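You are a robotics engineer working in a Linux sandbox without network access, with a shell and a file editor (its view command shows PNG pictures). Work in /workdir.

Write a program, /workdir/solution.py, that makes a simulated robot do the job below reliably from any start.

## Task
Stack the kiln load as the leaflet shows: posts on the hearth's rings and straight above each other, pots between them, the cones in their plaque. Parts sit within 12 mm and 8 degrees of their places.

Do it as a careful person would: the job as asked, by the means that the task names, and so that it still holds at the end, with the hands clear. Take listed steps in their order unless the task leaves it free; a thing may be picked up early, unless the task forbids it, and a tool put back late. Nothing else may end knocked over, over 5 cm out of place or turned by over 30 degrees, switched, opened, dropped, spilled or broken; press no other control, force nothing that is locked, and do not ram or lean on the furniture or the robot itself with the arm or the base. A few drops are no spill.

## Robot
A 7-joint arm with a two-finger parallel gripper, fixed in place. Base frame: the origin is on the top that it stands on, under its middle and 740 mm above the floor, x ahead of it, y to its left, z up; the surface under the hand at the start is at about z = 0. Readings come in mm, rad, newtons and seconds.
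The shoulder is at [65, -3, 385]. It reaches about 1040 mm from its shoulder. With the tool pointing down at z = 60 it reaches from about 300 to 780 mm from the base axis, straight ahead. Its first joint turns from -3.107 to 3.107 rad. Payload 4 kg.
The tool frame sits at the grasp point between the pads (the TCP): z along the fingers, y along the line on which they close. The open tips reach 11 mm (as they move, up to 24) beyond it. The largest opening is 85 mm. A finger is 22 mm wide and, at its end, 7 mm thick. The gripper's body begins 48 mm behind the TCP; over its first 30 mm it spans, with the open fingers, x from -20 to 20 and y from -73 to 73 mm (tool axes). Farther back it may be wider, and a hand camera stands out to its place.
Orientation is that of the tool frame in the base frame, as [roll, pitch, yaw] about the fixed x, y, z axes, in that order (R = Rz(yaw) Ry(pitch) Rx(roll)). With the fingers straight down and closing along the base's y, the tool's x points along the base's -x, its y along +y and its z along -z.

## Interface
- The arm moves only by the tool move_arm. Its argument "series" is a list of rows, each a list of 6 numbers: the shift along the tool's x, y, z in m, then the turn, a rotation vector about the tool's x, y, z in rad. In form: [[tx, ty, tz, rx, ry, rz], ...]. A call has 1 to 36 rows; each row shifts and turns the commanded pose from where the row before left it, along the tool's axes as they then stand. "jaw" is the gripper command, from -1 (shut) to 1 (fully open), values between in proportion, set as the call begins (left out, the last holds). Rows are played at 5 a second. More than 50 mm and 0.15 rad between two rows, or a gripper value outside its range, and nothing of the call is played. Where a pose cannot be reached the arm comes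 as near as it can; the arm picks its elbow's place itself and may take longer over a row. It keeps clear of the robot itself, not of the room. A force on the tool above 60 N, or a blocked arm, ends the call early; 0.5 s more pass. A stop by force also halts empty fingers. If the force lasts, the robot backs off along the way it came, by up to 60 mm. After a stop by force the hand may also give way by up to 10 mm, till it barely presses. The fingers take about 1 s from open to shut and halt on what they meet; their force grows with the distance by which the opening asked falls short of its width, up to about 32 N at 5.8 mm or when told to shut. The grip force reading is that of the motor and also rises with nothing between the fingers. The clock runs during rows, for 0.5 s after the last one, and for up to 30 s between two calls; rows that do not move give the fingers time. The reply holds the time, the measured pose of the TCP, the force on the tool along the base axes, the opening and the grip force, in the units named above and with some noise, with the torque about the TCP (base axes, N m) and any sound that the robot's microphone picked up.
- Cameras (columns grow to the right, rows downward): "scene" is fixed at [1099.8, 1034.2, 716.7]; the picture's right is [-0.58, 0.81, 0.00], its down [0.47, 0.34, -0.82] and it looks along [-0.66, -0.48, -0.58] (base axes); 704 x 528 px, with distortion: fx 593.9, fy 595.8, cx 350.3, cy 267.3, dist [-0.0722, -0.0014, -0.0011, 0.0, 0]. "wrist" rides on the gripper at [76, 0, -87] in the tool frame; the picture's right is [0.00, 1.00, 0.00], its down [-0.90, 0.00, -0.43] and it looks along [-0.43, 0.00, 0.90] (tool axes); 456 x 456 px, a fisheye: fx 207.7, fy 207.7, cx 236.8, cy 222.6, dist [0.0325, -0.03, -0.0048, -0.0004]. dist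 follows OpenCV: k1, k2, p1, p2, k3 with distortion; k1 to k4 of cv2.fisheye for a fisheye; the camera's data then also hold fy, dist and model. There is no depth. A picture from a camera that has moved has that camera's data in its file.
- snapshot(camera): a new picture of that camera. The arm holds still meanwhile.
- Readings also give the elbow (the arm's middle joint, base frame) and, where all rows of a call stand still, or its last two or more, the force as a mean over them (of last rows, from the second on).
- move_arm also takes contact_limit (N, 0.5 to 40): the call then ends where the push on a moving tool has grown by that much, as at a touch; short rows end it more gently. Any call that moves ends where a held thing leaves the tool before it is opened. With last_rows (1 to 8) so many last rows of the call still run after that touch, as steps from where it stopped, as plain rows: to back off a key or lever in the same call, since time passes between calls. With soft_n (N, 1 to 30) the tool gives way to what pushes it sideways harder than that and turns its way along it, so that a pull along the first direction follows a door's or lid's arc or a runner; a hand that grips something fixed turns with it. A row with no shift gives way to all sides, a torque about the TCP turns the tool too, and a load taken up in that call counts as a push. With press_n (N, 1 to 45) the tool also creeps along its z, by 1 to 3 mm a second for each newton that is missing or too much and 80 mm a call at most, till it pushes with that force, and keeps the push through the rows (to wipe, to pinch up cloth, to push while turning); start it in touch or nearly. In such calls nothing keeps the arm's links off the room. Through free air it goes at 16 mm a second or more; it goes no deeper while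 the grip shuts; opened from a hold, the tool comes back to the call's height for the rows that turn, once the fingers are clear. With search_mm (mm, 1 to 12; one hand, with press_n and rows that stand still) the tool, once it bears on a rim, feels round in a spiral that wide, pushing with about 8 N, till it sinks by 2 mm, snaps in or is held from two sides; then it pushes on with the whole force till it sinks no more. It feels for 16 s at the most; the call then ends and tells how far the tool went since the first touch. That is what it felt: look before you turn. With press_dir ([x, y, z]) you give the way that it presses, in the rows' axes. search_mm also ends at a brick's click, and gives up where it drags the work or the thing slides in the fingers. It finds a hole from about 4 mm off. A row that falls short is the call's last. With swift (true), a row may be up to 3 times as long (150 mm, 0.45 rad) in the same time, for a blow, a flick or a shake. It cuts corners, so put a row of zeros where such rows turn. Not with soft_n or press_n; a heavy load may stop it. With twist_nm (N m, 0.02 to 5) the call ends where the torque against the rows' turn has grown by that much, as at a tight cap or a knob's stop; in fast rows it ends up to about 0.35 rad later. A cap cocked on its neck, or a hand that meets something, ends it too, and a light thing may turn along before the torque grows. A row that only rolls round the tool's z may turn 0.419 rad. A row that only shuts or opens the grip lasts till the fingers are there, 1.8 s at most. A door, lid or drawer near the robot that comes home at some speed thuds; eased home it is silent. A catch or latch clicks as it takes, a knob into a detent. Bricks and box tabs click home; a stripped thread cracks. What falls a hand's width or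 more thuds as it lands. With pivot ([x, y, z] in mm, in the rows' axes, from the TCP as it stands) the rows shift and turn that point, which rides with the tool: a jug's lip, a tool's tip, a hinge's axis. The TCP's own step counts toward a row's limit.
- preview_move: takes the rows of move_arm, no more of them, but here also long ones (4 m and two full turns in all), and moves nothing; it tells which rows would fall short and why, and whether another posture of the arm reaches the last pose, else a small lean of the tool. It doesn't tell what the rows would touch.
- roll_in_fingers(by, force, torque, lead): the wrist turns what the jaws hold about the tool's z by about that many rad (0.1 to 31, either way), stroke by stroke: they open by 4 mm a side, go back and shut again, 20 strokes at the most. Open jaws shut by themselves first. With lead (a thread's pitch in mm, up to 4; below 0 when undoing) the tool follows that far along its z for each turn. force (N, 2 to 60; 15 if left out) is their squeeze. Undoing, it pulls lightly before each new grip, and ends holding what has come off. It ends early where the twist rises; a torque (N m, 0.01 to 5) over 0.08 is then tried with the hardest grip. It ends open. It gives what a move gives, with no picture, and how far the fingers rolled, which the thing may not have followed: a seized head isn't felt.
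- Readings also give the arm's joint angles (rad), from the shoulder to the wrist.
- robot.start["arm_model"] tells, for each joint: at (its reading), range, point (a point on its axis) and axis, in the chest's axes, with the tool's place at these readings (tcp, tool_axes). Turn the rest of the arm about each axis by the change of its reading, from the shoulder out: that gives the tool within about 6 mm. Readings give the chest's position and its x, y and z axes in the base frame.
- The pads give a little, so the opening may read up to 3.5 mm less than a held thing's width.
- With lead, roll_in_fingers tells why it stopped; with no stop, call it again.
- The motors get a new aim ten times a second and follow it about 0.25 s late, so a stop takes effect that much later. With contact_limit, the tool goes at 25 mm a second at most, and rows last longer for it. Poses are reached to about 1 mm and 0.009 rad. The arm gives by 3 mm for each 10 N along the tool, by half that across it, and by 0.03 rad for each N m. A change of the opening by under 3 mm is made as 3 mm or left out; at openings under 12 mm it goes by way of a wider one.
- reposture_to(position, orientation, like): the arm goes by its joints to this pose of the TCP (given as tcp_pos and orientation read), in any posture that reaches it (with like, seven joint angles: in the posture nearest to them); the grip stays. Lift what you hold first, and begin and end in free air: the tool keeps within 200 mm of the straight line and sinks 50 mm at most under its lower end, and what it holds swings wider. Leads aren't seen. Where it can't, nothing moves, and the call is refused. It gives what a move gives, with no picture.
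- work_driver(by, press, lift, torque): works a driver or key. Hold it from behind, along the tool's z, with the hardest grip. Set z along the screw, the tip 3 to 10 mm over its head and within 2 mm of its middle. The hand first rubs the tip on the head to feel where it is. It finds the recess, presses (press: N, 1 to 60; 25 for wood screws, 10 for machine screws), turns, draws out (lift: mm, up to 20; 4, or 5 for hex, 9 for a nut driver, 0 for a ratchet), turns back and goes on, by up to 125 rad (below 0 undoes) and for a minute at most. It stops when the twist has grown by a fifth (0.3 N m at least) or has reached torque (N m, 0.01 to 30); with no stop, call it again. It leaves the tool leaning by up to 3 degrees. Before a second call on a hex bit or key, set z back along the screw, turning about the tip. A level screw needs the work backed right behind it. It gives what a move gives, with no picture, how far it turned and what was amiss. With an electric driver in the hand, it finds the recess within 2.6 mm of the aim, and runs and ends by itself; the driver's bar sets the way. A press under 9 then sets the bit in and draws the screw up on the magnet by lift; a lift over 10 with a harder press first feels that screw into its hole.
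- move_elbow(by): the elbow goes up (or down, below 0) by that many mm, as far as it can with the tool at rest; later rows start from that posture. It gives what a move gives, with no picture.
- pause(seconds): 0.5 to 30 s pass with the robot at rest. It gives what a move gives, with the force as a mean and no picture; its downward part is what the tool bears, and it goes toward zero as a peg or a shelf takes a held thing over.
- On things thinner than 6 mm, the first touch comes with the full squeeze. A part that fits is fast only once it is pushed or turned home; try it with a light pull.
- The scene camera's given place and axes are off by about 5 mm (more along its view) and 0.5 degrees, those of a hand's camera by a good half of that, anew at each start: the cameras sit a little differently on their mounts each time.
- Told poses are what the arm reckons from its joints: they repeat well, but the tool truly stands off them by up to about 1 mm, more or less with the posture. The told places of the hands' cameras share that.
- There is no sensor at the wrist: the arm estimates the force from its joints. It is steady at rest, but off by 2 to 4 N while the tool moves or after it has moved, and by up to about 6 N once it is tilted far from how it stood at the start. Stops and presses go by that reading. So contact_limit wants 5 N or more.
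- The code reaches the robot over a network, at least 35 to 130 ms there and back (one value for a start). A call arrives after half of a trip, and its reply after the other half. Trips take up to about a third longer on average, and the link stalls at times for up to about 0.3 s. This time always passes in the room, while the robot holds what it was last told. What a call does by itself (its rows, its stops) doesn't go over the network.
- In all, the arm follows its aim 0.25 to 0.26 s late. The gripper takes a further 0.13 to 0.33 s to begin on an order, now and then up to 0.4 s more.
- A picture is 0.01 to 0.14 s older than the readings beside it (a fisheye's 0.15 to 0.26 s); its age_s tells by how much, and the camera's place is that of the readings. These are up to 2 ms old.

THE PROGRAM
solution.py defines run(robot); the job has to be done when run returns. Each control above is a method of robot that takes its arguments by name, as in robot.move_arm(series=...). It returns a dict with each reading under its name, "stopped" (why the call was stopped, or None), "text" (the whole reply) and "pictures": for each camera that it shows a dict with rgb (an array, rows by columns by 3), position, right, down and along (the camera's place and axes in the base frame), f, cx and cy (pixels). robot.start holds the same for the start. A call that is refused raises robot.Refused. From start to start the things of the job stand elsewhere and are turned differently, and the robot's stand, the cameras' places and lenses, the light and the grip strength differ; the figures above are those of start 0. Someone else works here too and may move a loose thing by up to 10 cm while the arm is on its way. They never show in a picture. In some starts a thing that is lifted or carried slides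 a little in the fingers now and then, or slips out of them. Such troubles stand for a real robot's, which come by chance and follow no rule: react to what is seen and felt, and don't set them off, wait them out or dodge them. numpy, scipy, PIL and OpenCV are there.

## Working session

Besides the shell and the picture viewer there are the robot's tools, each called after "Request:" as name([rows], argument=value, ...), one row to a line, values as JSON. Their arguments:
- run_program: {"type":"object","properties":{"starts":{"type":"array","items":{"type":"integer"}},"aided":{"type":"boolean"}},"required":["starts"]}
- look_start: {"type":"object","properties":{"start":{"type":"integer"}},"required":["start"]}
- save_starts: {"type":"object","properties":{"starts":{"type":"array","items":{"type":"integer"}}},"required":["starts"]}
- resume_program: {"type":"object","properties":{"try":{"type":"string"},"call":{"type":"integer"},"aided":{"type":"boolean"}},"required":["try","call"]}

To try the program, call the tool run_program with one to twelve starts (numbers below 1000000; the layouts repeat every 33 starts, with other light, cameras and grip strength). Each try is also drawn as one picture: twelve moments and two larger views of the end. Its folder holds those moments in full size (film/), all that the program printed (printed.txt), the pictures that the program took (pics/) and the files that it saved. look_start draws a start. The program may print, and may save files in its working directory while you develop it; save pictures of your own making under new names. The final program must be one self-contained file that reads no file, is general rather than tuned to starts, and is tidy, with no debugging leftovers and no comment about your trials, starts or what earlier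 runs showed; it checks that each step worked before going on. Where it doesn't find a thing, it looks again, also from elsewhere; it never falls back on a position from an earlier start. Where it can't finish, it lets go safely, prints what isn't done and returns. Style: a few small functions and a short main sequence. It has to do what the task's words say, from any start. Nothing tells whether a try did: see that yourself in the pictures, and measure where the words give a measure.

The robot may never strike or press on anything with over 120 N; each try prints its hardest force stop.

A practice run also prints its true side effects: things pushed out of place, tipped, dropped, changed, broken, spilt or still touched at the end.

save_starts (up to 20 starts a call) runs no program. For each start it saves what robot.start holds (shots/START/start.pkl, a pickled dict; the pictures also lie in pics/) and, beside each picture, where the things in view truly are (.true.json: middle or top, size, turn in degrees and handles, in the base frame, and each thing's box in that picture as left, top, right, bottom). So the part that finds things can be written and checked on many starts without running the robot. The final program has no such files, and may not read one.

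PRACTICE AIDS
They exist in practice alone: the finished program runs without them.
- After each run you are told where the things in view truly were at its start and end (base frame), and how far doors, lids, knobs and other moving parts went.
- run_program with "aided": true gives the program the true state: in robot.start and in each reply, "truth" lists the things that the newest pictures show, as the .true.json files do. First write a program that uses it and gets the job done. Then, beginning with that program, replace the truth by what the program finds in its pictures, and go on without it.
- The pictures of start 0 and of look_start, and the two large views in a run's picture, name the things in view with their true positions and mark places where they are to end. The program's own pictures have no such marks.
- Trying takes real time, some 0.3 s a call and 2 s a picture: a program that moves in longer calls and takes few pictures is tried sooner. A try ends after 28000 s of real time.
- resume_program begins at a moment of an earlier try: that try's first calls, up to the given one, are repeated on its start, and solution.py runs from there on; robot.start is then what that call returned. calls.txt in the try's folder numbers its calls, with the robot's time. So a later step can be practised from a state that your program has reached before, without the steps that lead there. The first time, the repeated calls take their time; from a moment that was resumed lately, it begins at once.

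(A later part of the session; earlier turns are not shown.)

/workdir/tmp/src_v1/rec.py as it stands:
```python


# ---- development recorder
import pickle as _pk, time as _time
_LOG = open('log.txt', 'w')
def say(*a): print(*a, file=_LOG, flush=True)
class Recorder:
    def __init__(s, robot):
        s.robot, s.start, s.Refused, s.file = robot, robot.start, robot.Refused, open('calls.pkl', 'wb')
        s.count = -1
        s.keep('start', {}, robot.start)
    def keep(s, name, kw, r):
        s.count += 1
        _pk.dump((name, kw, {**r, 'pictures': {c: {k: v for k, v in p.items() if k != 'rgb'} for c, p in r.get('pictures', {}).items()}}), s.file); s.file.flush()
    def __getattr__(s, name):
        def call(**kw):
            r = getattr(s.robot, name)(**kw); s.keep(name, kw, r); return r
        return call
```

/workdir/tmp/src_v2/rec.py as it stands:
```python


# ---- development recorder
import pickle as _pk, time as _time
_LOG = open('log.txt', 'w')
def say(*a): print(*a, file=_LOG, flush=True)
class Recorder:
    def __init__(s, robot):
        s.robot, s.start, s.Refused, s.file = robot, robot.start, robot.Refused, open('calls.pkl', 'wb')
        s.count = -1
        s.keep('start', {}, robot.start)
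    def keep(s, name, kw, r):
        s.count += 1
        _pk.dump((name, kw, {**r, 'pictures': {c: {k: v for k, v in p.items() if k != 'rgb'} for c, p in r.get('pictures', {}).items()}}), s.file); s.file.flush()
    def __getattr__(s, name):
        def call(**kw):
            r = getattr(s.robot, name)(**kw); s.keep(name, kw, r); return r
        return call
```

Request:
run_program(starts=[0,9,11,5,7,3,1017,1009,1019,103])

```text
start 0: the program ran to its end; ended at 1824 s after 765 calls; force stops 1, the hardest at 62 N; side effects: kiln dish broken; kiln vase broken; picture: runs/023_start0/film.png
truly, at the start (base frame, mm): tall kiln post middle [598.0, 325.0, 42.0], turned -180.0 degrees; sake cup middle [745.0, 252.0, 23.0], turned -97.0 degrees; tall kiln post middle [598.0, 400.0, 42.0], turned -180.0 degrees; sake cup middle [668.0, 368.0, 35.0], turned -172.0 degrees; tall kiln post middle [598.0, 475.0, 42.0], turned -180.0 degrees; sake cup middle [663.0, 489.0, 35.0], turned -180.0 degrees; round kiln shelf middle [800.0, 380.0, 56.0], turned -180.0 degrees; short kiln post middle [302.0, 325.0, 32.0], turned 180.0 degrees; sauce dish middle [208.0, 313.0, 26.0], turned -96.0 degrees; short kiln post middle [302.0, 400.0, 32.0], turned 180.0 degrees; sauce dish middle [210.0, 486.0, 26.0], turned -26.0 degrees; short kiln post middle [302.0, 475.0, 32.0], turned -180.0 degrees; sauce dish middle [82.0, 601.0, 26.0], turned 149.0 degrees; round kiln shelf middle [100.0, 380.0, 56.0], turned -180.0 degrees; bud vase middle [706.0, 574.0, 43.0], turned -104.0 degrees; bud vase middle [610.0, 591.0, 43.0], turned 169.0 degrees
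truly, at the end (base frame, mm): tall kiln post middle [392.0, 434.0, 78.0], turned 14.0 degrees; sake cup middle [497.0, 375.0, 71.0], turned -80.0 degrees; tall kiln post middle [449.0, 334.0, 78.0], turned -180.0 degrees; tall kiln post middle [507.0, 435.0, 78.0], turned 180.0 degrees; sake cup middle [450.0, 453.0, 71.0], turned 180.0 degrees; round kiln shelf middle [450.0, 400.0, 112.0], turned -171.0 degrees; short kiln post middle [506.0, 433.0, 136.0], turned -84.0 degrees; sauce dish middle [169.0, 489.0, 26.0], turned -92.0 degrees; short kiln post middle [288.0, 329.0, 61.0], turned 80.0 degrees; sauce dish middle [11599.0, 8592.0, -60751.0], turned -171.0 degrees; short kiln post middle [450.0, 333.0, 136.0], turned 139.0 degrees; sauce dish middle [610.0, 330.0, 26.0], turned 88.0 degrees; round kiln shelf middle [272.0, 393.0, 35.0], turned 43.0 degrees; bud vase middle [706.0, 574.0, 43.0], turned -104.0 degrees; cone plaque middle [290.0, 576.0, 20.0], turned 78.0 degrees; yellow witness cone middle [65.0, 543.0, 42.0], turned -180.0 degrees
Looking again: the tall post is not held as it should be.
Looking again: stopped in row 15: the arm was blocked (forearm on something outside); the commanded pose is now the measured one.
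Looking again: a short post has moved.
Looking again: a short post has moved.
Looking again: no short post was found that can be brought to its place.
Looking again: no short post was found that can be brought to its place.
Looking again: no short post was found that can be brought to its place.
Looking again: no short post was found that can be brought to its place.
Looking again: no short post was found that can be brought to its place.
Not in place: short post, dish, dish, dish, shelf, vase, vase, plaque, yellow cone, orange cone, purple cone.

start 9: the program ran to its end; ended at 1552 s after 826 calls; force stops 0; side effects: none; picture: runs/023_start9/film.png
truly, at the start (base frame, mm): tall kiln post middle [598.0, 325.0, 42.0], turned -180.0 degrees; sake cup middle [663.0, 325.0, 35.0], turned 180.0 degrees; tall kiln post middle [598.0, 400.0, 42.0], turned -180.0 degrees; sake cup middle [663.0, 407.0, 35.0], turned -180.0 degrees; tall kiln post middle [598.0, 475.0, 42.0], turned -180.0 degrees; sake cup middle [663.0, 489.0, 35.0], turned -180.0 degrees; round kiln shelf middle [800.0, 380.0, 56.0], turned -180.0 degrees; short kiln post middle [302.0, 325.0, 32.0], turned 180.0 degrees; sauce dish middle [193.0, 287.0, 26.0], turned -83.0 degrees; short kiln post middle [302.0, 400.0, 32.0], turned 180.0 degrees; sauce dish middle [390.0, 596.0, 26.0], turned 107.0 degrees; short kiln post middle [302.0, 475.0, 32.0], turned -180.0 degrees; sauce dish middle [237.0, 489.0, 26.0], turned -180.0 degrees; round kiln shelf middle [100.0, 380.0, 56.0], turned -180.0 degrees; bud vase middle [505.0, 571.0, 43.0], turned -13.0 degrees; bud vase middle [645.0, 611.0, 43.0], turned 38.0 degrees
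truly, at the end (base frame, mm): tall kiln post middle [451.0, 334.0, 78.0], turned -166.0 degrees; sake cup middle [496.0, 373.0, 71.0], turned 53.0 degrees; tall kiln post middle [509.0, 434.0, 78.0], turned -165.0 degrees; sake cup middle [443.0, 385.0, 70.0], turned -145.0 degrees; tall kiln post middle [349.0, 561.0, 25.0], turned 102.0 degrees; sake cup middle [611.0, 450.0, 35.0], turned -172.0 degrees; round kiln shelf middle [362.0, 463.0, 46.0], turned 130.0 degrees; short kiln post middle [302.0, 325.0, 32.0], turned 180.0 degrees; sauce dish middle [193.0, 287.0, 26.0], turned -83.0 degrees; short kiln post middle [284.0, 401.0, 32.0], turned -146.0 degrees; sauce dish middle [610.0, 330.0, 26.0], turned 76.0 degrees; short kiln post middle [272.0, 494.0, 29.0], turned -163.0 degrees; sauce dish middle [236.0, 489.0, 26.0], turned -179.0 degrees; round kiln shelf middle [100.0, 380.0, 56.0], turned 180.0 degrees; bud vase middle [505.0, 571.0, 43.0], turned -13.0 degrees; bud vase middle [645.0, 611.0, 43.0], turned 38.0 degrees
Looking again: the cup is not held as it should be.
Looking again: the short post is not held as it should be.
Looking again: a cup has moved.
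Not in place: tall post, cup, cup, shelf, short post, short post, short post, dish, dish, dish, shelf, vase, vase, plaque, yellow cone, orange cone, purple cone.

start 11: the program ran to its end; ended at 607 s after 302 calls; force stops 0; side effects: none; picture: runs/023_start11/film.png
truly, at the start (base frame, mm): tall kiln post middle [598.0, 325.0, 42.0], turned -180.0 degrees; sake cup middle [664.0, 295.0, 35.0], turned 171.0 degrees; tall kiln post middle [598.0, 400.0, 42.0], turned -180.0 degrees; sake cup middle [663.0, 407.0, 35.0], turned -180.0 degrees; tall kiln post middle [598.0, 475.0, 42.0], turned -180.0 degrees; sake cup middle [663.0, 489.0, 35.0], turned -180.0 degrees; round kiln shelf middle [800.0, 380.0, 56.0], turned -180.0 degrees; short kiln post middle [302.0, 325.0, 32.0], turned 180.0 degrees; sauce dish middle [223.0, 305.0, 26.0], turned -84.0 degrees; short kiln post middle [302.0, 400.0, 32.0], turned 180.0 degrees; sauce dish middle [237.0, 407.0, 26.0], turned -180.0 degrees; short kiln post middle [302.0, 475.0, 32.0], turned 180.0 degrees; sauce dish middle [189.0, 610.0, 26.0], turned -7.0 degrees; round kiln shelf middle [100.0, 380.0, 56.0], turned -180.0 degrees; bud vase middle [693.0, 595.0, 43.0], turned 88.0 degrees; bud vase middle [818.0, 525.0, 43.0], turned -55.0 degrees
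truly, at the end (base frame, mm): tall kiln post middle [449.0, 335.0, 78.0], turned -165.0 degrees; sake cup middle [450.0, 454.0, 71.0], turned -160.0 degrees; tall kiln post middle [507.0, 435.0, 78.0], turned 59.0 degrees; sake cup middle [403.0, 374.0, 71.0], turned 150.0 degrees; tall kiln post middle [392.0, 435.0, 78.0], turned -159.0 degrees; round kiln shelf middle [447.0, 399.0, 112.0], turned 102.0 degrees; short kiln post middle [391.0, 433.0, 136.0], turned 150.0 degrees; sauce dish middle [223.0, 305.0, 26.0], turned -84.0 degrees; short kiln post middle [507.0, 435.0, 136.0], turned 167.0 degrees; sauce dish middle [253.0, 424.0, 26.0], turned 180.0 degrees; short kiln post middle [449.0, 334.0, 136.0], turned 165.0 degrees; sauce dish middle [189.0, 610.0, 26.0], turned -8.0 degrees; round kiln shelf middle [100.0, 380.0, 56.0], turned 180.0 degrees; bud vase middle [693.0, 595.0, 43.0], turned 88.0 degrees; bud vase middle [818.0, 525.0, 43.0], turned -55.0 degrees; cone plaque middle [295.0, 583.0, 20.0], turned 23.0 degrees
Looking again: the tall post is not held as it should be.
Looking again: the dish is not held as it should be.
Looking again: no dish was found that can be brought to its place.
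Looking again: no dish was found that can be brought to its place.
Looking again: no dish was found that can be brought to its place.
Looking again: no dish was found that can be brought to its place.
Not in place: dish, dish, dish, shelf, vase, vase, plaque, yellow cone, orange cone, purple cone.

start 5: the program ran to its end; ended at 1049 s after 559 calls; force stops 0; side effects: none; picture: runs/023_start5/film.png
truly, at the start (base frame, mm): tall kiln post middle [598.0, 325.0, 42.0], turned -180.0 degrees; sake cup middle [663.0, 302.0, 35.0], turned -114.0 degrees; tall kiln post middle [598.0, 400.0, 42.0], turned -180.0 degrees; sake cup middle [663.0, 407.0, 35.0], turned 180.0 degrees; tall kiln post middle [598.0, 475.0, 42.0], turned -180.0 degrees; sake cup middle [663.0, 489.0, 35.0], turned 180.0 degrees; round kiln shelf middle [800.0, 380.0, 56.0], turned -180.0 degrees; short kiln post middle [302.0, 325.0, 32.0], turned 180.0 degrees; sauce dish middle [167.0, 273.0, 20.0], turned -8.0 degrees; short kiln post middle [302.0, 400.0, 32.0], turned 180.0 degrees; sauce dish middle [237.0, 407.0, 26.0], turned -180.0 degrees; short kiln post middle [302.0, 475.0, 32.0], turned 180.0 degrees; sauce dish middle [237.0, 489.0, 26.0], turned -180.0 degrees; round kiln shelf middle [100.0, 380.0, 56.0], turned -180.0 degrees; bud vase middle [681.0, 595.0, 43.0], turned 82.0 degrees; bud vase middle [531.0, 593.0, 43.0], turned -49.0 degrees
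truly, at the end (base frame, mm): sake cup middle [449.0, 454.0, 71.0], turned -99.0 degrees; tall kiln post middle [507.0, 436.0, 78.0], turned -180.0 degrees; sake cup middle [405.0, 375.0, 71.0], turned 129.0 degrees; tall kiln post middle [392.0, 435.0, 78.0], turned -165.0 degrees; sake cup middle [495.0, 375.0, 71.0], turned -180.0 degrees; round kiln shelf middle [448.0, 401.0, 112.0], turned -163.0 degrees; short kiln post middle [392.0, 435.0, 136.0], turned 106.0 degrees; short kiln post middle [508.0, 435.0, 136.0], turned 165.0 degrees; sauce dish middle [404.0, 376.0, 130.0], turned 165.0 degrees; sauce dish middle [450.0, 454.0, 130.0], turned -165.0 degrees; round kiln shelf middle [448.0, 402.0, 160.0], turned 24.0 degrees; bud vase middle [408.0, 375.0, 195.0], turned 37.0 degrees; bud vase middle [494.0, 375.0, 195.0], turned -64.0 degrees; cone plaque middle [450.0, 445.0, 172.0], turned 0.0 degrees; yellow witness cone middle [486.0, 449.0, 204.0], turned 180.0 degrees; orange witness cone middle [450.0, 448.0, 204.0], turned 180.0 degrees
Looking again: the cup is not held as it should be.
Looking again: the short post is not held as it should be.
The kiln load is stacked.

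start 7: the program ran to its end; ended at 1148 s after 590 calls; force stops 0; side effects: none; picture: runs/023_start7/film.png
truly, at the start (base frame, mm): tall kiln post middle [598.0, 325.0, 42.0], turned -180.0 degrees; sake cup middle [663.0, 325.0, 35.0], turned 180.0 degrees; tall kiln post middle [607.0, 395.0, 42.0], turned -150.0 degrees; sake cup middle [663.0, 407.0, 35.0], turned -180.0 degrees; tall kiln post middle [598.0, 475.0, 42.0], turned -180.0 degrees; sake cup middle [663.0, 489.0, 35.0], turned -180.0 degrees; round kiln shelf middle [800.0, 380.0, 56.0], turned -180.0 degrees; short kiln post middle [307.0, 316.0, 32.0], turned 133.0 degrees; sauce dish middle [216.0, 330.0, 26.0], turned 53.0 degrees; short kiln post middle [302.0, 400.0, 32.0], turned 180.0 degrees; sauce dish middle [237.0, 407.0, 26.0], turned -180.0 degrees; short kiln post middle [302.0, 475.0, 32.0], turned -180.0 degrees; sauce dish middle [237.0, 489.0, 26.0], turned -180.0 degrees; round kiln shelf middle [100.0, 380.0, 56.0], turned -180.0 degrees; bud vase middle [572.0, 587.0, 43.0], turned -34.0 degrees; bud vase middle [655.0, 591.0, 43.0], turned -163.0 degrees
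truly, at the end (base frame, mm): sake cup middle [405.0, 375.0, 71.0], turned 120.0 degrees; tall kiln post middle [393.0, 435.0, 78.0], turned -166.0 degrees; round kiln shelf middle [451.0, 402.0, 112.0], turned -168.0 degrees; short kiln post middle [394.0, 436.0, 136.0], turned 118.0 degrees; sauce dish middle [405.0, 376.0, 130.0], turned 165.0 degrees; round kiln shelf middle [451.0, 403.0, 160.0], turned 27.0 degrees; bud vase middle [495.0, 374.0, 195.0], turned -51.0 degrees; bud vase middle [406.0, 375.0, 195.0], turned -157.0 degrees; cone plaque middle [453.0, 445.0, 172.0], turned 180.0 degrees; yellow witness cone middle [489.0, 447.0, 204.0], turned -180.0 degrees; orange witness cone middle [454.0, 446.0, 204.0], turned -180.0 degrees; purple witness cone middle [418.0, 447.0, 204.0], turned -180.0 degrees; kiln hearth middle [450.0, 400.0, 30.0], turned 180.0 degrees; kiln ware board middle [450.0, 450.0, 26.0], turned -180.0 degrees; kiln leaflet middle [492.0, 113.0, 133.0], turned -178.0 degrees
Looking again: the vase is not held as it should be.
Looking again: the orange cone did not come to stand.
The kiln load is stacked.

start 3: the program ran to its end; ended at 1031 s after 557 calls; force stops 0; side effects: none; picture: runs/023_start3/film.png
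truly, at the start (base frame, mm): tall kiln post middle [498.0, 325.0, 42.0], turned -180.0 degrees; sake cup middle [563.0, 325.0, 35.0], turned 180.0 degrees; tall kiln post middle [498.0, 400.0, 42.0], turned -180.0 degrees; sake cup middle [567.0, 468.0, 35.0], turned -13.0 degrees; tall kiln post middle [498.0, 475.0, 42.0], turned -180.0 degrees; sake cup middle [628.0, 250.0, 23.0], turned 175.0 degrees; round kiln shelf middle [700.0, 380.0, 56.0], turned -180.0 degrees; short kiln post middle [202.0, 325.0, 32.0], turned 180.0 degrees; sauce dish middle [111.0, 326.0, 26.0], turned 93.0 degrees; short kiln post middle [202.0, 400.0, 32.0], turned 180.0 degrees; sauce dish middle [137.0, 407.0, 26.0], turned -180.0 degrees; short kiln post middle [202.0, 475.0, 32.0], turned -180.0 degrees; sauce dish middle [282.0, 590.0, 26.0], turned -83.0 degrees; round kiln shelf middle [0.0, 380.0, 56.0], turned -180.0 degrees; bud vase middle [569.0, 600.0, 43.0], turned -134.0 degrees; bud vase middle [725.0, 561.0, 43.0], turned -36.0 degrees
truly, at the end (base frame, mm): tall kiln post middle [351.0, 333.0, 78.0], turned -166.0 degrees; sake cup middle [396.0, 373.0, 71.0], turned -135.0 degrees; tall kiln post middle [409.0, 434.0, 78.0], turned -177.0 degrees; round kiln shelf middle [351.0, 400.0, 112.0], turned 98.0 degrees; short kiln post middle [408.0, 434.0, 136.0], turned 167.0 degrees; round kiln shelf middle [351.0, 401.0, 160.0], turned 2.0 degrees; bud vase middle [395.0, 372.0, 195.0], turned -134.0 degrees; bud vase middle [306.0, 373.0, 195.0], turned 54.0 degrees; cone plaque middle [350.0, 443.0, 172.0], turned -180.0 degrees; yellow witness cone middle [-53.0, 510.0, 15.0], turned -68.0 degrees; orange witness cone middle [75.0, 543.0, 42.0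], turned 180.0 degrees; purple witness cone middle [20.0, 543.0, 42.0], turned 180.0 degrees; kiln hearth middle [350.0, 400.0, 30.0], turned -180.0 degrees; kiln leaflet middle [345.0, 126.0, 133.0], turned 172.0 degrees; kiln ware board middle [350.0, 450.0, 26.0], turned 180.0 degrees; orange t-shirt middle [932.0, 236.0, 32.0], its own corners (two of the hem, then the upper outer ends) [[1011.0, 241.0, 1.0], [939.0, 231.0, 1.0], [882.0, 334.0, 1.0], [987.0, 159.0, 1.0]], the middle of its top edge [848.0, 258.0, 5.0], 21% lying open
Looking again: the plaque is not held as it should be.
Looking again: the yellow cone is not held as it should be.
Looking again: no yellow cone was found that can be brought to its place.
Looking again: no yellow cone was found that can be brought to its place.
Looking again: no yellow cone was found that can be brought to its place.
Looking again: no yellow cone was found that can be brought to its place.
Not in place: yellow cone, orange cone, purple cone.

start 1017: the program ran to its end; ended at 906 s after 477 calls; force stops 0; side effects: none; picture: runs/023_start1017/film.png
truly, at the start (base frame, mm): tall kiln post middle [548.0, 325.0, 42.0], turned -180.0 degrees; sake cup middle [613.0, 325.0, 35.0], turned 180.0 degrees; tall kiln post middle [548.0, 400.0, 42.0], turned -180.0 degrees; sake cup middle [613.0, 407.0, 35.0], turned -180.0 degrees; tall kiln post middle [548.0, 475.0, 42.0], turned -180.0 degrees; sake cup middle [613.0, 489.0, 35.0], turned -180.0 degrees; round kiln shelf middle [750.0, 380.0, 56.0], turned -180.0 degrees; short kiln post middle [252.0, 325.0, 32.0], turned 180.0 degrees; sauce dish middle [187.0, 325.0, 26.0], turned -180.0 degrees; short kiln post middle [252.0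, 400.0, 32.0], turned 180.0 degrees; sauce dish middle [159.0, 460.0, 26.0], turned -59.0 degrees; short kiln post middle [252.0, 475.0, 32.0], turned -180.0 degrees; sauce dish middle [422.0, 575.0, 26.0], turned 147.0 degrees; round kiln shelf middle [50.0, 380.0, 56.0], turned -180.0 degrees; bud vase middle [535.0, 603.0, 43.0], turned 29.0 degrees; bud vase middle [723.0, 595.0, 43.0], turned -118.0 degrees
truly, at the end (base frame, mm): sake cup middle [355.0, 373.0, 71.0], turned -165.0 degrees; tall kiln post middle [344.0, 434.0, 78.0], turned -165.0 degrees; sake cup middle [400.0, 452.0, 71.0], turned -166.0 degrees; round kiln shelf middle [404.0, 397.0, 112.0], turned 101.0 degrees; short kiln post middle [344.0, 435.0, 136.0], turned 150.0 degrees; sauce dish middle [355.0, 373.0, 130.0], turned -105.0 degrees; round kiln shelf middle [404.0, 400.0, 160.0], turned 17.0 degrees; bud vase middle [446.0, 374.0, 195.0], turned 14.0 degrees; bud vase middle [355.0, 374.0, 195.0], turned -29.0 degrees; cone plaque middle [401.0, 443.0, 172.0], turned 179.0 degrees; yellow witness cone middle [435.0, 442.0, 204.0], turned -60.0 degrees; orange witness cone middle [401.0, 444.0, 204.0], turned 179.0 degrees; purple witness cone middle [365.0, 444.0, 204.0], turned 180.0 degrees; kiln hearth middle [400.0, 400.0, 30.0], turned -180.0 degrees; kiln ware board middle [400.0, 450.0, 26.0], turned 180.0 degrees; kiln leaflet middle [372.0, 112.0, 133.0], turned -171.0 degrees
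Looking again: the yellow cone did not come to stand.
The kiln load is stacked.

start 1009: the program ran to its end; ended at 875 s after 477 calls; force stops 0; side effects: none; picture: runs/023_start1009/film.png
truly, at the start (base frame, mm): tall kiln post middle [598.0, 325.0, 42.0], turned -180.0 degrees; sake cup middle [663.0, 325.0, 35.0], turned 180.0 degrees; tall kiln post middle [598.0, 400.0, 42.0], turned -180.0 degrees; sake cup middle [663.0, 407.0, 35.0], turned -180.0 degrees; tall kiln post middle [598.0, 475.0, 42.0], turned -180.0 degrees; sake cup middle [661.0, 514.0, 35.0], turned 24.0 degrees; round kiln shelf middle [800.0, 380.0, 56.0], turned -180.0 degrees; short kiln post middle [302.0, 325.0, 32.0], turned 180.0 degrees; sauce dish middle [237.0, 325.0, 26.0], turned -180.0 degrees; short kiln post middle [302.0, 400.0, 32.0], turned 180.0 degrees; sauce dish middle [235.0, 448.0, 26.0], turned 152.0 degrees; short kiln post middle [302.0, 475.0, 32.0], turned -180.0 degrees; sauce dish middle [108.0, 613.0, 26.0], turned 13.0 degrees; round kiln shelf middle [100.0, 380.0, 56.0], turned -180.0 degrees; bud vase middle [738.0, 567.0, 43.0], turned 2.0 degrees; bud vase middle [667.0, 599.0, 43.0], turned -139.0 degrees
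truly, at the end (base frame, mm): sake cup middle [405.0, 375.0, 71.0], turned 120.0 degrees; tall kiln post middle [393.0, 434.0, 78.0], turned -165.0 degrees; round kiln shelf middle [448.0, 401.0, 112.0], turned -163.0 degrees; short kiln post middle [393.0, 436.0, 136.0], turned 150.0 degrees; sauce dish middle [404.0, 376.0, 130.0], turned -31.0 degrees; round kiln shelf middle [451.0, 402.0, 160.0], turned 21.0 degrees; bud vase middle [406.0, 375.0, 195.0], turned 62.0 degrees; bud vase middle [496.0, 374.0, 195.0], turned -138.0 degrees; cone plaque middle [450.0, 444.0, 172.0], turned 180.0 degrees; yellow witness cone middle [487.0, 444.0, 204.0], turned 179.0 degrees; orange witness cone middle [449.0, 443.0, 204.0], turned -60.0 degrees; purple witness cone middle [416.0, 447.0, 204.0], turned 178.0 degrees; kiln hearth middle [450.0, 400.0, 30.0], turned -180.0 degrees; kiln ware board middle [450.0, 450.0, 26.0], turned -180.0 degrees
Looking again: a purple cone has moved.
Looking again: a purple cone has moved.
The kiln load is stacked.

start 1019: the program ran to its end; ended at 754 s after 403 calls; force stops 0; side effects: none; picture: runs/023_start1019/film.png
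truly, at the start (base frame, mm): tall kiln post middle [598.0, 225.0, 42.0], turned -180.0 degrees; sake cup middle [663.0, 225.0, 35.0], turned 180.0 degrees; tall kiln post middle [598.0, 300.0, 42.0], turned -180.0 degrees; sake cup middle [662.0, 291.0, 35.0], turned -11.0 degrees; tall kiln post middle [598.0, 375.0, 42.0], turned -180.0 degrees; sake cup middle [663.0, 389.0, 35.0], turned -180.0 degrees; round kiln shelf middle [800.0, 280.0, 56.0], turned -180.0 degrees; short kiln post middle [302.0, 225.0, 32.0], turned 180.0 degrees; sauce dish middle [213.0, 203.0, 26.0], turned 156.0 degrees; short kiln post middle [302.0, 300.0, 32.0], turned 180.0 degrees; sauce dish middle [214.0, 309.0, 26.0], turned -22.0 degrees; short kiln post middle [302.0, 375.0, 32.0], turned -180.0 degrees; sauce dish middle [237.0, 389.0, 26.0], turned -180.0 degrees; round kiln shelf middle [100.0, 280.0, 56.0], turned -180.0 degrees; bud vase middle [838.0, 450.0, 43.0], turned 84.0 degrees; bud vase middle [696.0, 513.0, 43.0], turned 138.0 degrees
truly, at the end (base frame, mm): tall kiln post middle [508.0, 335.0, 78.0], turned -165.0 degrees; sake cup middle [449.0, 354.0, 71.0], turned 135.0 degrees; tall kiln post middle [393.0, 335.0, 78.0], turned -165.0 degrees; sake cup middle [405.0, 276.0, 71.0], turned -11.0 degrees; round kiln shelf middle [450.0, 301.0, 112.0], turned -160.0 degrees; short kiln post middle [394.0, 335.0, 136.0], turned 165.0 degrees; sauce dish middle [403.0, 277.0, 130.0], turned -82.0 degrees; round kiln shelf middle [449.0, 307.0, 160.0], turned 20.0 degrees; bud vase middle [405.0, 275.0, 195.0], turned 159.0 degrees; bud vase middle [495.0, 274.0, 195.0], turned 153.0 degrees; cone plaque middle [451.0, 345.0, 172.0], turned -1.0 degrees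; yellow witness cone middle [487.0, 349.0, 204.0], turned 180.0 degrees; orange witness cone middle [452.0, 350.0, 204.0], turned 180.0 degrees; purple witness cone middle [415.0, 350.0, 204.0], turned 180.0 degrees; kiln hearth middle [450.0, 300.0, 30.0], turned -180.0 degrees; kiln ware board middle [450.0, 350.0, 26.0], turned -180.0 degrees
The kiln load is stacked.

start 103: the program ran to its end; ended at 767 s after 403 calls; force stops 0; side effects: none; picture: runs/023_start103/film.png
truly, at the start (base frame, mm): tall kiln post middle [591.0, 242.0, 42.0], turned 73.0 degrees; sake cup middle [663.0, 225.0, 35.0], turned -180.0 degrees; tall kiln post middle [608.0, 289.0, 42.0], turned 164.0 degrees; sake cup middle [663.0, 307.0, 35.0], turned -180.0 degrees; tall kiln post middle [604.0, 366.0, 42.0], turned -178.0 degrees; sake cup middle [663.0, 389.0, 35.0], turned -180.0 degrees; round kiln shelf middle [800.0, 280.0, 56.0], turned -180.0 degrees; short kiln post middle [302.0, 225.0, 32.0], turned 180.0 degrees; sauce dish middle [228.0, 194.0, 26.0], turned 81.0 degrees; short kiln post middle [302.0, 300.0, 32.0], turned 180.0 degrees; sauce dish middle [237.0, 307.0, 26.0], turned -180.0 degrees; short kiln post middle [302.0, 375.0, 32.0], turned -180.0 degrees; sauce dish middle [378.0, 487.0, 26.0], turned 94.0 degrees; round kiln shelf middle [100.0, 280.0, 56.0], turned -180.0 degrees; bud vase middle [635.0, 497.0, 43.0], turned 140.0 degrees; bud vase middle [806.0, 423.0, 43.0], turned -52.0 degrees
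truly, at the end (base frame, mm): tall kiln post middle [508.0, 335.0, 78.0], turned 88.0 degrees; sake cup middle [404.0, 274.0, 71.0], turned -165.0 degrees; tall kiln post middle [393.0, 334.0, 78.0], turned 179.0 degrees; round kiln shelf middle [449.0, 301.0, 112.0], turned -159.0 degrees; short kiln post middle [392.0, 334.0, 136.0], turned 165.0 degrees; short kiln post middle [508.0, 335.0, 136.0], turned 150.0 degrees; sauce dish middle [405.0, 274.0, 130.0], turned 120.0 degrees; round kiln shelf middle [449.0, 305.0, 160.0], turned 24.0 degrees; bud vase middle [494.0, 273.0, 195.0], turned 125.0 degrees; bud vase middle [405.0, 272.0, 195.0], turned 38.0 degrees; cone plaque middle [449.0, 343.0, 172.0], turned -180.0 degrees; yellow witness cone middle [485.0, 345.0, 204.0], turned 179.0 degrees; orange witness cone middle [449.0, 346.0, 204.0], turned 180.0 degrees; purple witness cone middle [413.0, 346.0, 204.0], turned 180.0 degrees; kiln hearth middle [450.0, 300.0, 30.0], turned -180.0 degrees; kiln ware board middle [450.0, 350.0, 26.0], turned -180.0 degrees
The kiln load is stacked.
```

```bash
cd /workdir; grep -H "GAP" runs/023*/log.txt | cut -c10-; grep -v -E "guess|picture|refit|options" runs/023_start0/log.txt | cut -c1-150 | sed -n '22,135p'
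```

```text
start0/log.txt:   GAP -3.4 fixture with tall post call 108
start0/log.txt:   GAP 1.7 short post with tall post call 110
start0/log.txt:   GAP 1.8 shelf with short post call 225
start0/log.txt:   GAP 1.8 shelf with short post call 243
start0/log.txt:   GAP 0.2 shelf with short post call 261
start0/log.txt:   GAP -3.2 shelf with dish call 279
start0/log.txt:   GAP -3.2 shelf with dish call 297
start0/log.txt:   GAP -3.1 shelf with dish call 315
start0/log.txt:   GAP -16.9 shelf with vase call 357
start0/log.txt:   GAP -9.4 shelf with vase call 358
start0/log.txt:   GAP -42.9 shelf with vase call 360
start0/log.txt:   GAP -40.4 shelf with vase call 361
start0/log.txt:   GAP -40.4 shelf with vase call 362
start0/log.txt:   GAP -6.7 shelf with vase call 363
start0/log.txt:   GAP 0.2 fixture with short post call 414
start0/log.txt:   GAP -3.8 plaque with short post call 467
start0/log.txt:   GAP -3.3 fixture with dish call 486
start0/log.txt:   GAP 1.8 shelf with short post call 562
start0/log.txt:   GAP -3.3 fixture with dish call 580
start0/log.txt:   GAP 1.8 shelf with short post call 598
start1009/log.txt:   GAP 1.8 shelf with short post call 182
start1009/log.txt:   GAP 1.8 shelf with short post call 200
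start1009/log.txt:   GAP 0.2 shelf with short post call 218
start1009/log.txt:   GAP -3.3 shelf with dish call 236
start1009/log.txt:   GAP -0.9 shelf with dish call 254
start1009/log.txt:   GAP -3.1 shelf with dish call 273
start1009/log.txt:   GAP -7.2 shelf with plaque call 356
start1009/log.txt:   GAP -10.1 plaque with yellow cone call 423
start1009/log.txt:   GAP -9.4 plaque with yellow cone call 425
start1009/log.txt:   GAP -10.0 plaque with yellow cone call 427
start1009/log.txt:   GAP -10.4 plaque with yellow cone call 429
start1009/log.txt:   GAP -8.5 plaque with orange cone call 448
start1009/log.txt:   GAP -8.5 plaque with purple cone call 466
start1017/log.txt:   GAP 1.8 shelf with short post call 168
start1017/log.txt:   GAP 1.8 shelf with short post call 186
start1017/log.txt:   GAP 0.2 shelf with short post call 204
start1017/log.txt:   GAP -3.3 shelf with dish call 222
start1017/log.txt:   GAP -3.4 shelf with dish call 241
start1017/log.txt:   GAP -5.0 shelf with dish call 259
start1017/log.txt:   GAP -7.2 shelf with plaque call 342
start1017/log.txt:   GAP -8.5 plaque with yellow cone call 360
start1017/log.txt:   GAP -8.5 plaque with yellow cone call 362
start1017/log.txt:   GAP -8.5 plaque with yellow cone call 364
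start1017/log.txt:   GAP -8.5 plaque with yellow cone call 366
start1017/log.txt:   GAP -8.5 plaque with yellow cone call 368
start1017/log.txt:   GAP -8.5 plaque with yellow cone call 370
start1017/log.txt:   GAP -8.5 plaque with yellow cone call 372
start1017/log.txt:   GAP -8.5 plaque with yellow cone call 374
start1017/log.txt:   GAP -8.5 plaque with yellow cone call 376
start1017/log.txt:   GAP -8.5 plaque with yellow cone call 378
start1017/log.txt:   GAP -8.5 plaque with yellow cone call 380
start1017/log.txt:   GAP -8.5 plaque with yellow cone call 382
start1017/log.txt:   GAP -8.5 plaque with yellow cone call 384
start1017/log.txt:   GAP -24.2 fixture with yellow cone call 388
start1017/log.txt:   GAP -8.5 plaque with yellow cone call 422
start1017/log.txt:   GAP -8.5 plaque with yellow cone call 424
start1017/log.txt:   GAP -8.5 plaque with yellow cone call 426
start1017/log.txt:   GAP -8.5 plaque with yellow cone call 428
start1017/log.txt:   GAP -8.5 plaque with yellow cone call 430
start1017/log.txt:   GAP -8.5 plaque with orange cone call 448
start1017/log.txt:   GAP -8.5 plaque with purple cone call 466
start1019/log.txt:   GAP 1.8 shelf with short post call 166
start1019/log.txt:   GAP 0.2 shelf with short post call 184
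start1019/log.txt:   GAP -0.6 shelf with short post call 202
start1019/log.txt:   GAP -3.4 shelf with dish call 220
start1019/log.txt:   GAP -4.8 shelf with dish call 239
start1019/log.txt:   GAP -4.9 shelf with dish call 257
start1019/log.txt:   GAP -7.2 shelf with plaque call 338
start1019/log.txt:   GAP -8.5 plaque with yellow cone call 356
start1019/log.txt:   GAP -8.5 plaque with orange cone call 374
start1019/log.txt:   GAP -8.5 plaque with purple cone call 392
start103/log.txt:   GAP 1.8 shelf with short post call 166
start103/log.txt:   GAP 0.2 shelf with short post call 184
start103/log.txt:   GAP -0.6 shelf with short post call 202
start103/log.txt:   GAP -3.3 shelf with dish call 220
start103/log.txt:   GAP -4.7 shelf with dish call 239
start103/log.txt:   GAP -4.9 shelf with dish call 257
start103/log.txt:   GAP -7.2 shelf with plaque call 338
start103/log.txt:   GAP -8.5 plaque with yellow cone call 356
start103/log.txt:   GAP -8.5 plaque with orange cone call 374
start103/log.txt:   GAP -8.5 plaque with purple cone call 392
start11/log.txt:   GAP 1.8 shelf with short post call 245
start11/log.txt:   GAP 1.8 shelf with short post call 263
start11/log.txt:   GAP 0.2 shelf with short post call 281
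start11/log.txt:   GAP -15.6 shelf with dish call 296
start11/log.txt:   GAP -15.6 shelf with dish call 297
start11/log.txt:   GAP -15.6 shelf with dish call 298
start11/log.txt:   GAP -15.6 shelf with dish call 299
start11/log.txt:   GAP -15.6 shelf with dish call 300
start11/log.txt:   GAP -2.8 fixture with dish call 302
start3/log.txt:   GAP 1.8 shelf with short post call 167
start3/log.txt:   GAP 0.2 shelf with short post call 185
start3/log.txt:   GAP 0.2 shelf with short post call 203
start3/log.txt:   GAP -3.2 shelf with dish call 221
start3/log.txt:   GAP -3.1 shelf with dish call 239
start3/log.txt:   GAP -3.2 shelf with dish call 257
start3/log.txt:   GAP -7.2 shelf with plaque call 376
start5/log.txt:   GAP 1.8 shelf with short post call 260
start5/log.txt:   GAP 1.8 shelf with short post call 278
start5/log.txt:   GAP 1.3 shelf with short post call 331
start5/log.txt:   GAP -3.2 plaque with short post call 336
start5/log.txt:   GAP 1.8 shelf with short post call 354
start5/log.txt:   GAP -3.4 shelf with dish call 372
start5/log.txt:   GAP -3.4 shelf with dish call 390
start5/log.txt:   GAP -0.8 shelf with dish call 412
start5/log.txt:   GAP -7.2 shelf with plaque call 493
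start5/log.txt:   GAP -8.5 plaque with yellow cone call 511
start5/log.txt:   GAP -8.5 plaque with orange cone call 530
start5/log.txt:   GAP -8.5 plaque with purple cone call 548
start7/log.txt:   GAP -1.2 tall post with shelf call 142
start7/log.txt:   GAP 0.6 tall post with shelf call 143
start7/log.txt:   GAP -1.2 tall post with shelf call 144
start7/log.txt:   GAP -1.2 tall post with shelf call 145
start7/log.txt:   GAP 0.7 cup with shelf call 160
start7/log.txt:   GAP 0.7 cup with shelf call 161
start7/log.txt:   GAP 1.8 shelf with short post call 189
start7/log.txt:   GAP 1.8 shelf with short post call 207
start7/log.txt:   GAP 0.2 shelf with short post call 225
start7/log.txt:   GAP -3.2 shelf with dish call 243
start7/log.txt:   GAP -3.4 shelf with dish call 261
start7/log.txt:   GAP -3.2 shelf with dish call 279
start7/log.txt:   GAP -7.2 shelf with plaque call 461
start7/log.txt:   GAP -8.5 plaque with yellow cone call 479
start7/log.txt:   GAP -8.5 plaque with orange cone call 498
start7/log.txt:   GAP -8.5 plaque with orange cone call 500
start7/log.txt:   GAP -8.5 plaque with orange cone call 502
start7/log.txt:   GAP -8.5 plaque with orange cone call 504
start7/log.txt:   GAP -8.5 plaque with orange cone call 506
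start7/log.txt:   GAP -8.5 plaque with orange cone call 508
start7/log.txt:   GAP -8.5 plaque with orange cone call 510
start7/log.txt:   GAP -8.5 plaque with orange cone call 512
start7/log.txt:   GAP -8.5 plaque with orange cone call 514
start7/log.txt:   GAP -8.5 plaque with orange cone call 516
start7/log.txt:   GAP -8.5 plaque with orange cone call 518
start7/log.txt:   GAP -8.5 plaque with orange cone call 520
start7/log.txt:   GAP -8.5 plaque with orange cone call 522
start7/log.txt:   GAP -24.2 fixture with orange cone call 526
start7/log.txt:   GAP -8.5 plaque with orange cone call 561
start7/log.txt:   GAP -8.5 plaque with purple cone call 579
start9/log.txt:   GAP -15.4 shelf with short post call 230
start9/log.txt:   GAP -14.6 shelf with short post call 231
start9/log.txt:   GAP -14.6 shelf with short post call 232
start9/log.txt:   GAP -3.1 fixture with dish call 267
start9/log.txt:   GAP -8.2 fixture with plaque call 337
start9/log.txt:   GAP -8.2 fixture with plaque call 355
start9/log.txt:   GAP -8.2 fixture with plaque call 373
start9/log.txt:   GAP -8.2 fixture with plaque call 391
start9/log.txt:   GAP -8.2 fixture with plaque call 409
start9/log.txt:   GAP -8.2 fixture with plaque call 427
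start9/log.txt:   GAP -8.2 fixture with plaque call 445
start9/log.txt:   GAP -8.2 fixture with plaque call 463
start9/log.txt:   GAP -8.2 fixture with plaque call 481
start9/log.txt:   GAP -8.2 fixture with plaque call 499
start9/log.txt:   GAP -8.2 fixture with plaque call 517
start9/log.txt:   GAP -8.2 fixture with plaque call 535
start9/log.txt:   GAP -8.2 fixture with plaque call 553
start9/log.txt:   GAP -8.2 fixture with plaque call 571
start9/log.txt:   GAP -8.2 fixture with plaque call 589
start9/log.txt:   GAP -8.2 fixture with plaque call 607
start9/log.txt:   GAP -8.2 fixture with plaque call 625
start9/log.txt:   GAP -8.2 fixture with plaque call 643
start9/log.txt:   GAP -8.2 fixture with plaque call 661
start9/log.txt:   GAP -8.2 fixture with plaque call 679
start9/log.txt:   GAP -8.2 fixture with plaque call 697
start9/log.txt:   GAP -8.2 fixture with plaque call 715
start9/log.txt:   GAP -8.2 fixture with plaque call 733
start9/log.txt:   GAP -8.2 fixture with plaque call 751
start9/log.txt:   GAP -8.2 fixture with plaque call 769
start9/log.txt:   GAP -8.2 fixture with plaque call 787
start9/log.txt:   GAP -8.2 fixture with plaque call 805
start9/log.txt:   GAP -8.2 fixture with plaque call 823
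hearth [448.64 399.7   12.  ] 0.13530388239421143 camera [-1.78  3.43 -0.96] [ 2.65 -2.76 -0.46] [-0.05 -0.02]
   found shelf [ 99.29 379.1   56.  ] 0 0.93
   found shelf [798.16 380.04  56.  ] 0 0.87
   found cup [742.95 252.44  23.  ] 0 0.91
   found cup [661.39 488.53  35.  ] 0 0.89
   found cup [666.91 367.99  35.  ] 0 0.89
   found dish [209.19 484.87  26.  ] 0 0.96
   found dish [206.98 313.    26.  ] 0 0.94
   found dish [ 81.52 599.21  26.  ] 0 0.92
   found vase [608.03 589.88  43.  ] 0 0.92
   found vase [703.46 572.92  43.  ] 0 0.87
   found yellow cone [ 63.56 538.81  42.  ] 0 0.61
   found orange cone [185.45 550.27  42.  ] 0 0.69
   found purple cone [118.26 539.37  42.  ] 0 0.75
   found plaque [288.78 575.07  20.  ] 0 0.8
   found tall post [596.72 399.51  42.  ] 0 0.86
   found tall post [596.65 474.47  42.  ] 0 0.85
   found tall post [596.58 325.08  42.  ] 0 0.82
   found short post [300.76 474.15  32.  ] 0 0.9
   found short post [300.9  399.25  32.  ] 0 0.9
   found short post [300.99 324.34  32.  ] 0 0.86
STEP tall post [448.8 333.2  48. ] 0 3 3
   from tall post [596.58 325.08  12.  ] to [448.8 333.2  48. ] tilt 0 0 width 26
   grip 26.0 31.7 [1.7, 0.9, 0.6] [ 0.17 -0.14 -0.62]
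   lifted 26.0 [-0.03, 0.5, -0.73]
DROP 0 ('tall post', 'lifted') {'tilt': 40}
TROUBLE the tall post is not held as it should be 33
   found shelf [ 98.95 379.16  56.  ] 0 0.91
   found shelf [798.14 380.08  56.  ] 0 0.88
   found cup [661.28 488.48  35.  ] 0 0.9
   found cup [666.79 367.81  35.  ] 0 0.89
   found cup [739.   254.57  23.  ] 0 0.87
   found dish [209.12 485.07  26.  ] 0 0.96
   found dish [207.07 313.25  26.  ] 0 0.94
   found dish [ 81.48 599.31  26.  ] 0 0.91
   found vase [703.37 573.    43.  ] 0 0.92
   found vase [607.91 589.91  43.  ] 0 0.91
   found yellow cone [ 63.3  538.88  42.  ] 0 0.61
   found orange cone [185.3  549.99  42.  ] 0 0.73
   found purple cone [118.13 539.54  42.  ] 0 0.76
   found plaque [288.67 574.97  20.  ] 0 0.81
   found tall post [596.66 399.55  42.  ] 0 0.87
   found tall post [596.53 474.43  42.  ] 0 0.87
   found tall post [589.2  316.04  25.29] 91 0.73
   found short post [300.64 474.25  32.  ] 0 0.92
   found short post [300.83 399.27  32.  ] 0 0.9
   found short post [300.79 324.32  32.  ] 0 0.86
STEP tall post [448.8 333.2  48. ] 0 3 2
   from tall post [596.66 399.55  12.  ] to [448.8 333.2  48. ] tilt 0 0 width 26
   grip 26.0 31.5 [1.6, 0.2, 1.0] [-0.14  0.33 -0.22]
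   lifted 26.0 [1.37, 0.57, -1.13]
   touch [-0.3   0.2   0.62] [0.7, 1.9, 1.7] True 26.0
STEP tall post [506.15 433.09  48.  ] 0 2 1
   from tall post [596.53 474.43  12.  ] to [506.15 433.09  48.  ] tilt 15 15 width 26
   grip 26.0 31.5 [1.8, 0.5, 0.9] [-0.26  0.12  0.05]
   lifted 26.0 [0.57, 2.32, -1.09]
   touch [-0.27  0.2  -0.02] [0.5, 1.3, 1.0] True 26.0
STEP tall post [390.97 432.82  48.  ] 0 1 0
   from tall post [567.56 295.27  26.07] to [408.24 569.61  12.  ] tilt 14 75 width 26
   grip 26.0 32.0 [0.3, -0.3, -0.4] [ 0.04  0.19 -0.02]
   lifted 26.0 [0.6, 0.01, -1.62]
   GAP -3.4 fixture with tall post call 108
   touch [ 0.75  0.7  -0.65] [-1.7, 0.1, 0.9] True 26.0
   GAP 1.7 short post with tall post call 110
STEP tall post [390.97 432.82  48.  ] 0 1 1
   from tall post [406.76 567.64  12.  ] to [390.97 432.82  48.  ] tilt 0 0 width 26
   grip 26.0 32.5 [0.3, -0.1, -0.4] [ 0.31 -0.23 -0.82]
   lifted 26.0 [1.03, 1.59, -1.52]
   touch [0.13 0.18 0.82] [2.7, 1.3, 0.6] True 26.0
STEP cup [448.52 452.24  48.  ] 0 3 3
   from cup [661.28 488.48  12.  ] to [448.52 452.24  48.  ] tilt 15 15 width 48
   grip 47.6 31.1 [1.4, 2.5, -0.4] [-0.28 -0.24 -0.47]
   lifted 47.6 [0.81, 1.24, -1.11]
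   touch [-0.16 -0.03  0.28] [0.4, 0.1, 0.4] True 47.6
STEP cup [403.2  373.33  48.  ] 0 2 2
   from cup [666.79 367.81  12.  ] to [403.2  373.33  48.  ] tilt 15 15 width 48
   grip 47.2 31.9 [-0.8, 0.5, 0.8] [-0.28 -0.27 -0.57]
   lifted 47.2 [0.02, 0.56, -1.58]
   touch [-0.    0.61  0.28] [1.5, 2.0, 0.4] True 47.2
STEP cup [494.2  373.54  48.  ] 0 1 1
   from cup [739.   254.57   0.  ] to [494.2  373.54  48.  ] tilt 15 15 width 48
   grip 47.2 31.3 [1.4, 3.4, 1.9] [ 0.49  0.13 -0.68]
   lifted 47.2 [1.82, 0.82, -1.83]
   touch [-0.14 -0.24  0.88] [0.9, -0.4, 0.2] True 47.2
STEP shelf [448.64 399.7  108.  ] 0 1 1
   from shelf [798.14 380.08  52.  ] to [448.64 399.7  108.  ] tilt 62 86 width 8
   grip 19.6 32.1 [-0.4, -0.3, 4.4] [ 1.5   4.71 -2.43]
   lifted 8.1 [2.5, 0.93, -2.48]
   touch [ 0.2   0.16 -4.34] [-1.0, 0.3, 1.0] False 8.1
STEP short post [448.8 333.2 116. ] 0 3 3
   from short post [300.64 474.25  12.  ] to [448.8 333.2 116. ] tilt 0 0 width 26
   grip 25.6 31.8 [1.0, 0.0, -1.2] [ 0.06 -0.14 -0.02]
   lifted 25.6 [1.77, 1.52, -1.19]
   GAP 1.8 shelf with short post call 225
   touch [-0.1   0.3  -0.08] [1.5, 1.5, 1.1] True 25.6
STEP short post [506.15 433.09 116.  ] 0 2 2
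   from short post [300.83 399.27  12.  ] to [506.15 433.09 116.  ] tilt 0 0 width 26
   grip 26.0 31.9 [0.9, 1.6, 0.2] [-0.04  0.18 -0.22]
   lifted 26.0 [1.63, 0.17, -1.94]
   GAP 1.8 shelf with short post call 243
   touch [0.55 0.01 0.32] [1.7, 0.5, 0.4] True 26.0
STEP short post [390.97 432.82 116.  ] 0 1 1
   from short post [300.79 324.32  12.  ] to [390.97 432.82 116.  ] tilt 15 15 width 26
   grip 25.6 31.8 [1.7, 1.2, 0.3] [ 0.04 -0.21 -0.89]
   lifted 25.6 [1.68, 2.23, -1.08]
   GAP 0.2 shelf with short post call 261
   touch [0.34 0.5  0.65] [1.8, 2.3, 0.6] True 25.6
STEP dish [448.52 452.24 116.  ] 0 3 3
   from dish [209.12 485.07  12.  ] to [448.52 452.24 116.  ] tilt 0 0 width 49
   grip 49.1 32.1 [1.5, 1.4, 1.7] [-0.46 -0.01 -0.32]
   lifted 49.1 [1.53, 1.16, -0.02]
   GAP -3.2 shelf with dish call 279
   touch [0.08 0.26 0.22] [2.8, 0.4, 1.1] True 49.1
STEP dish [403.2  373.33 116.  ] 0 2 2
```

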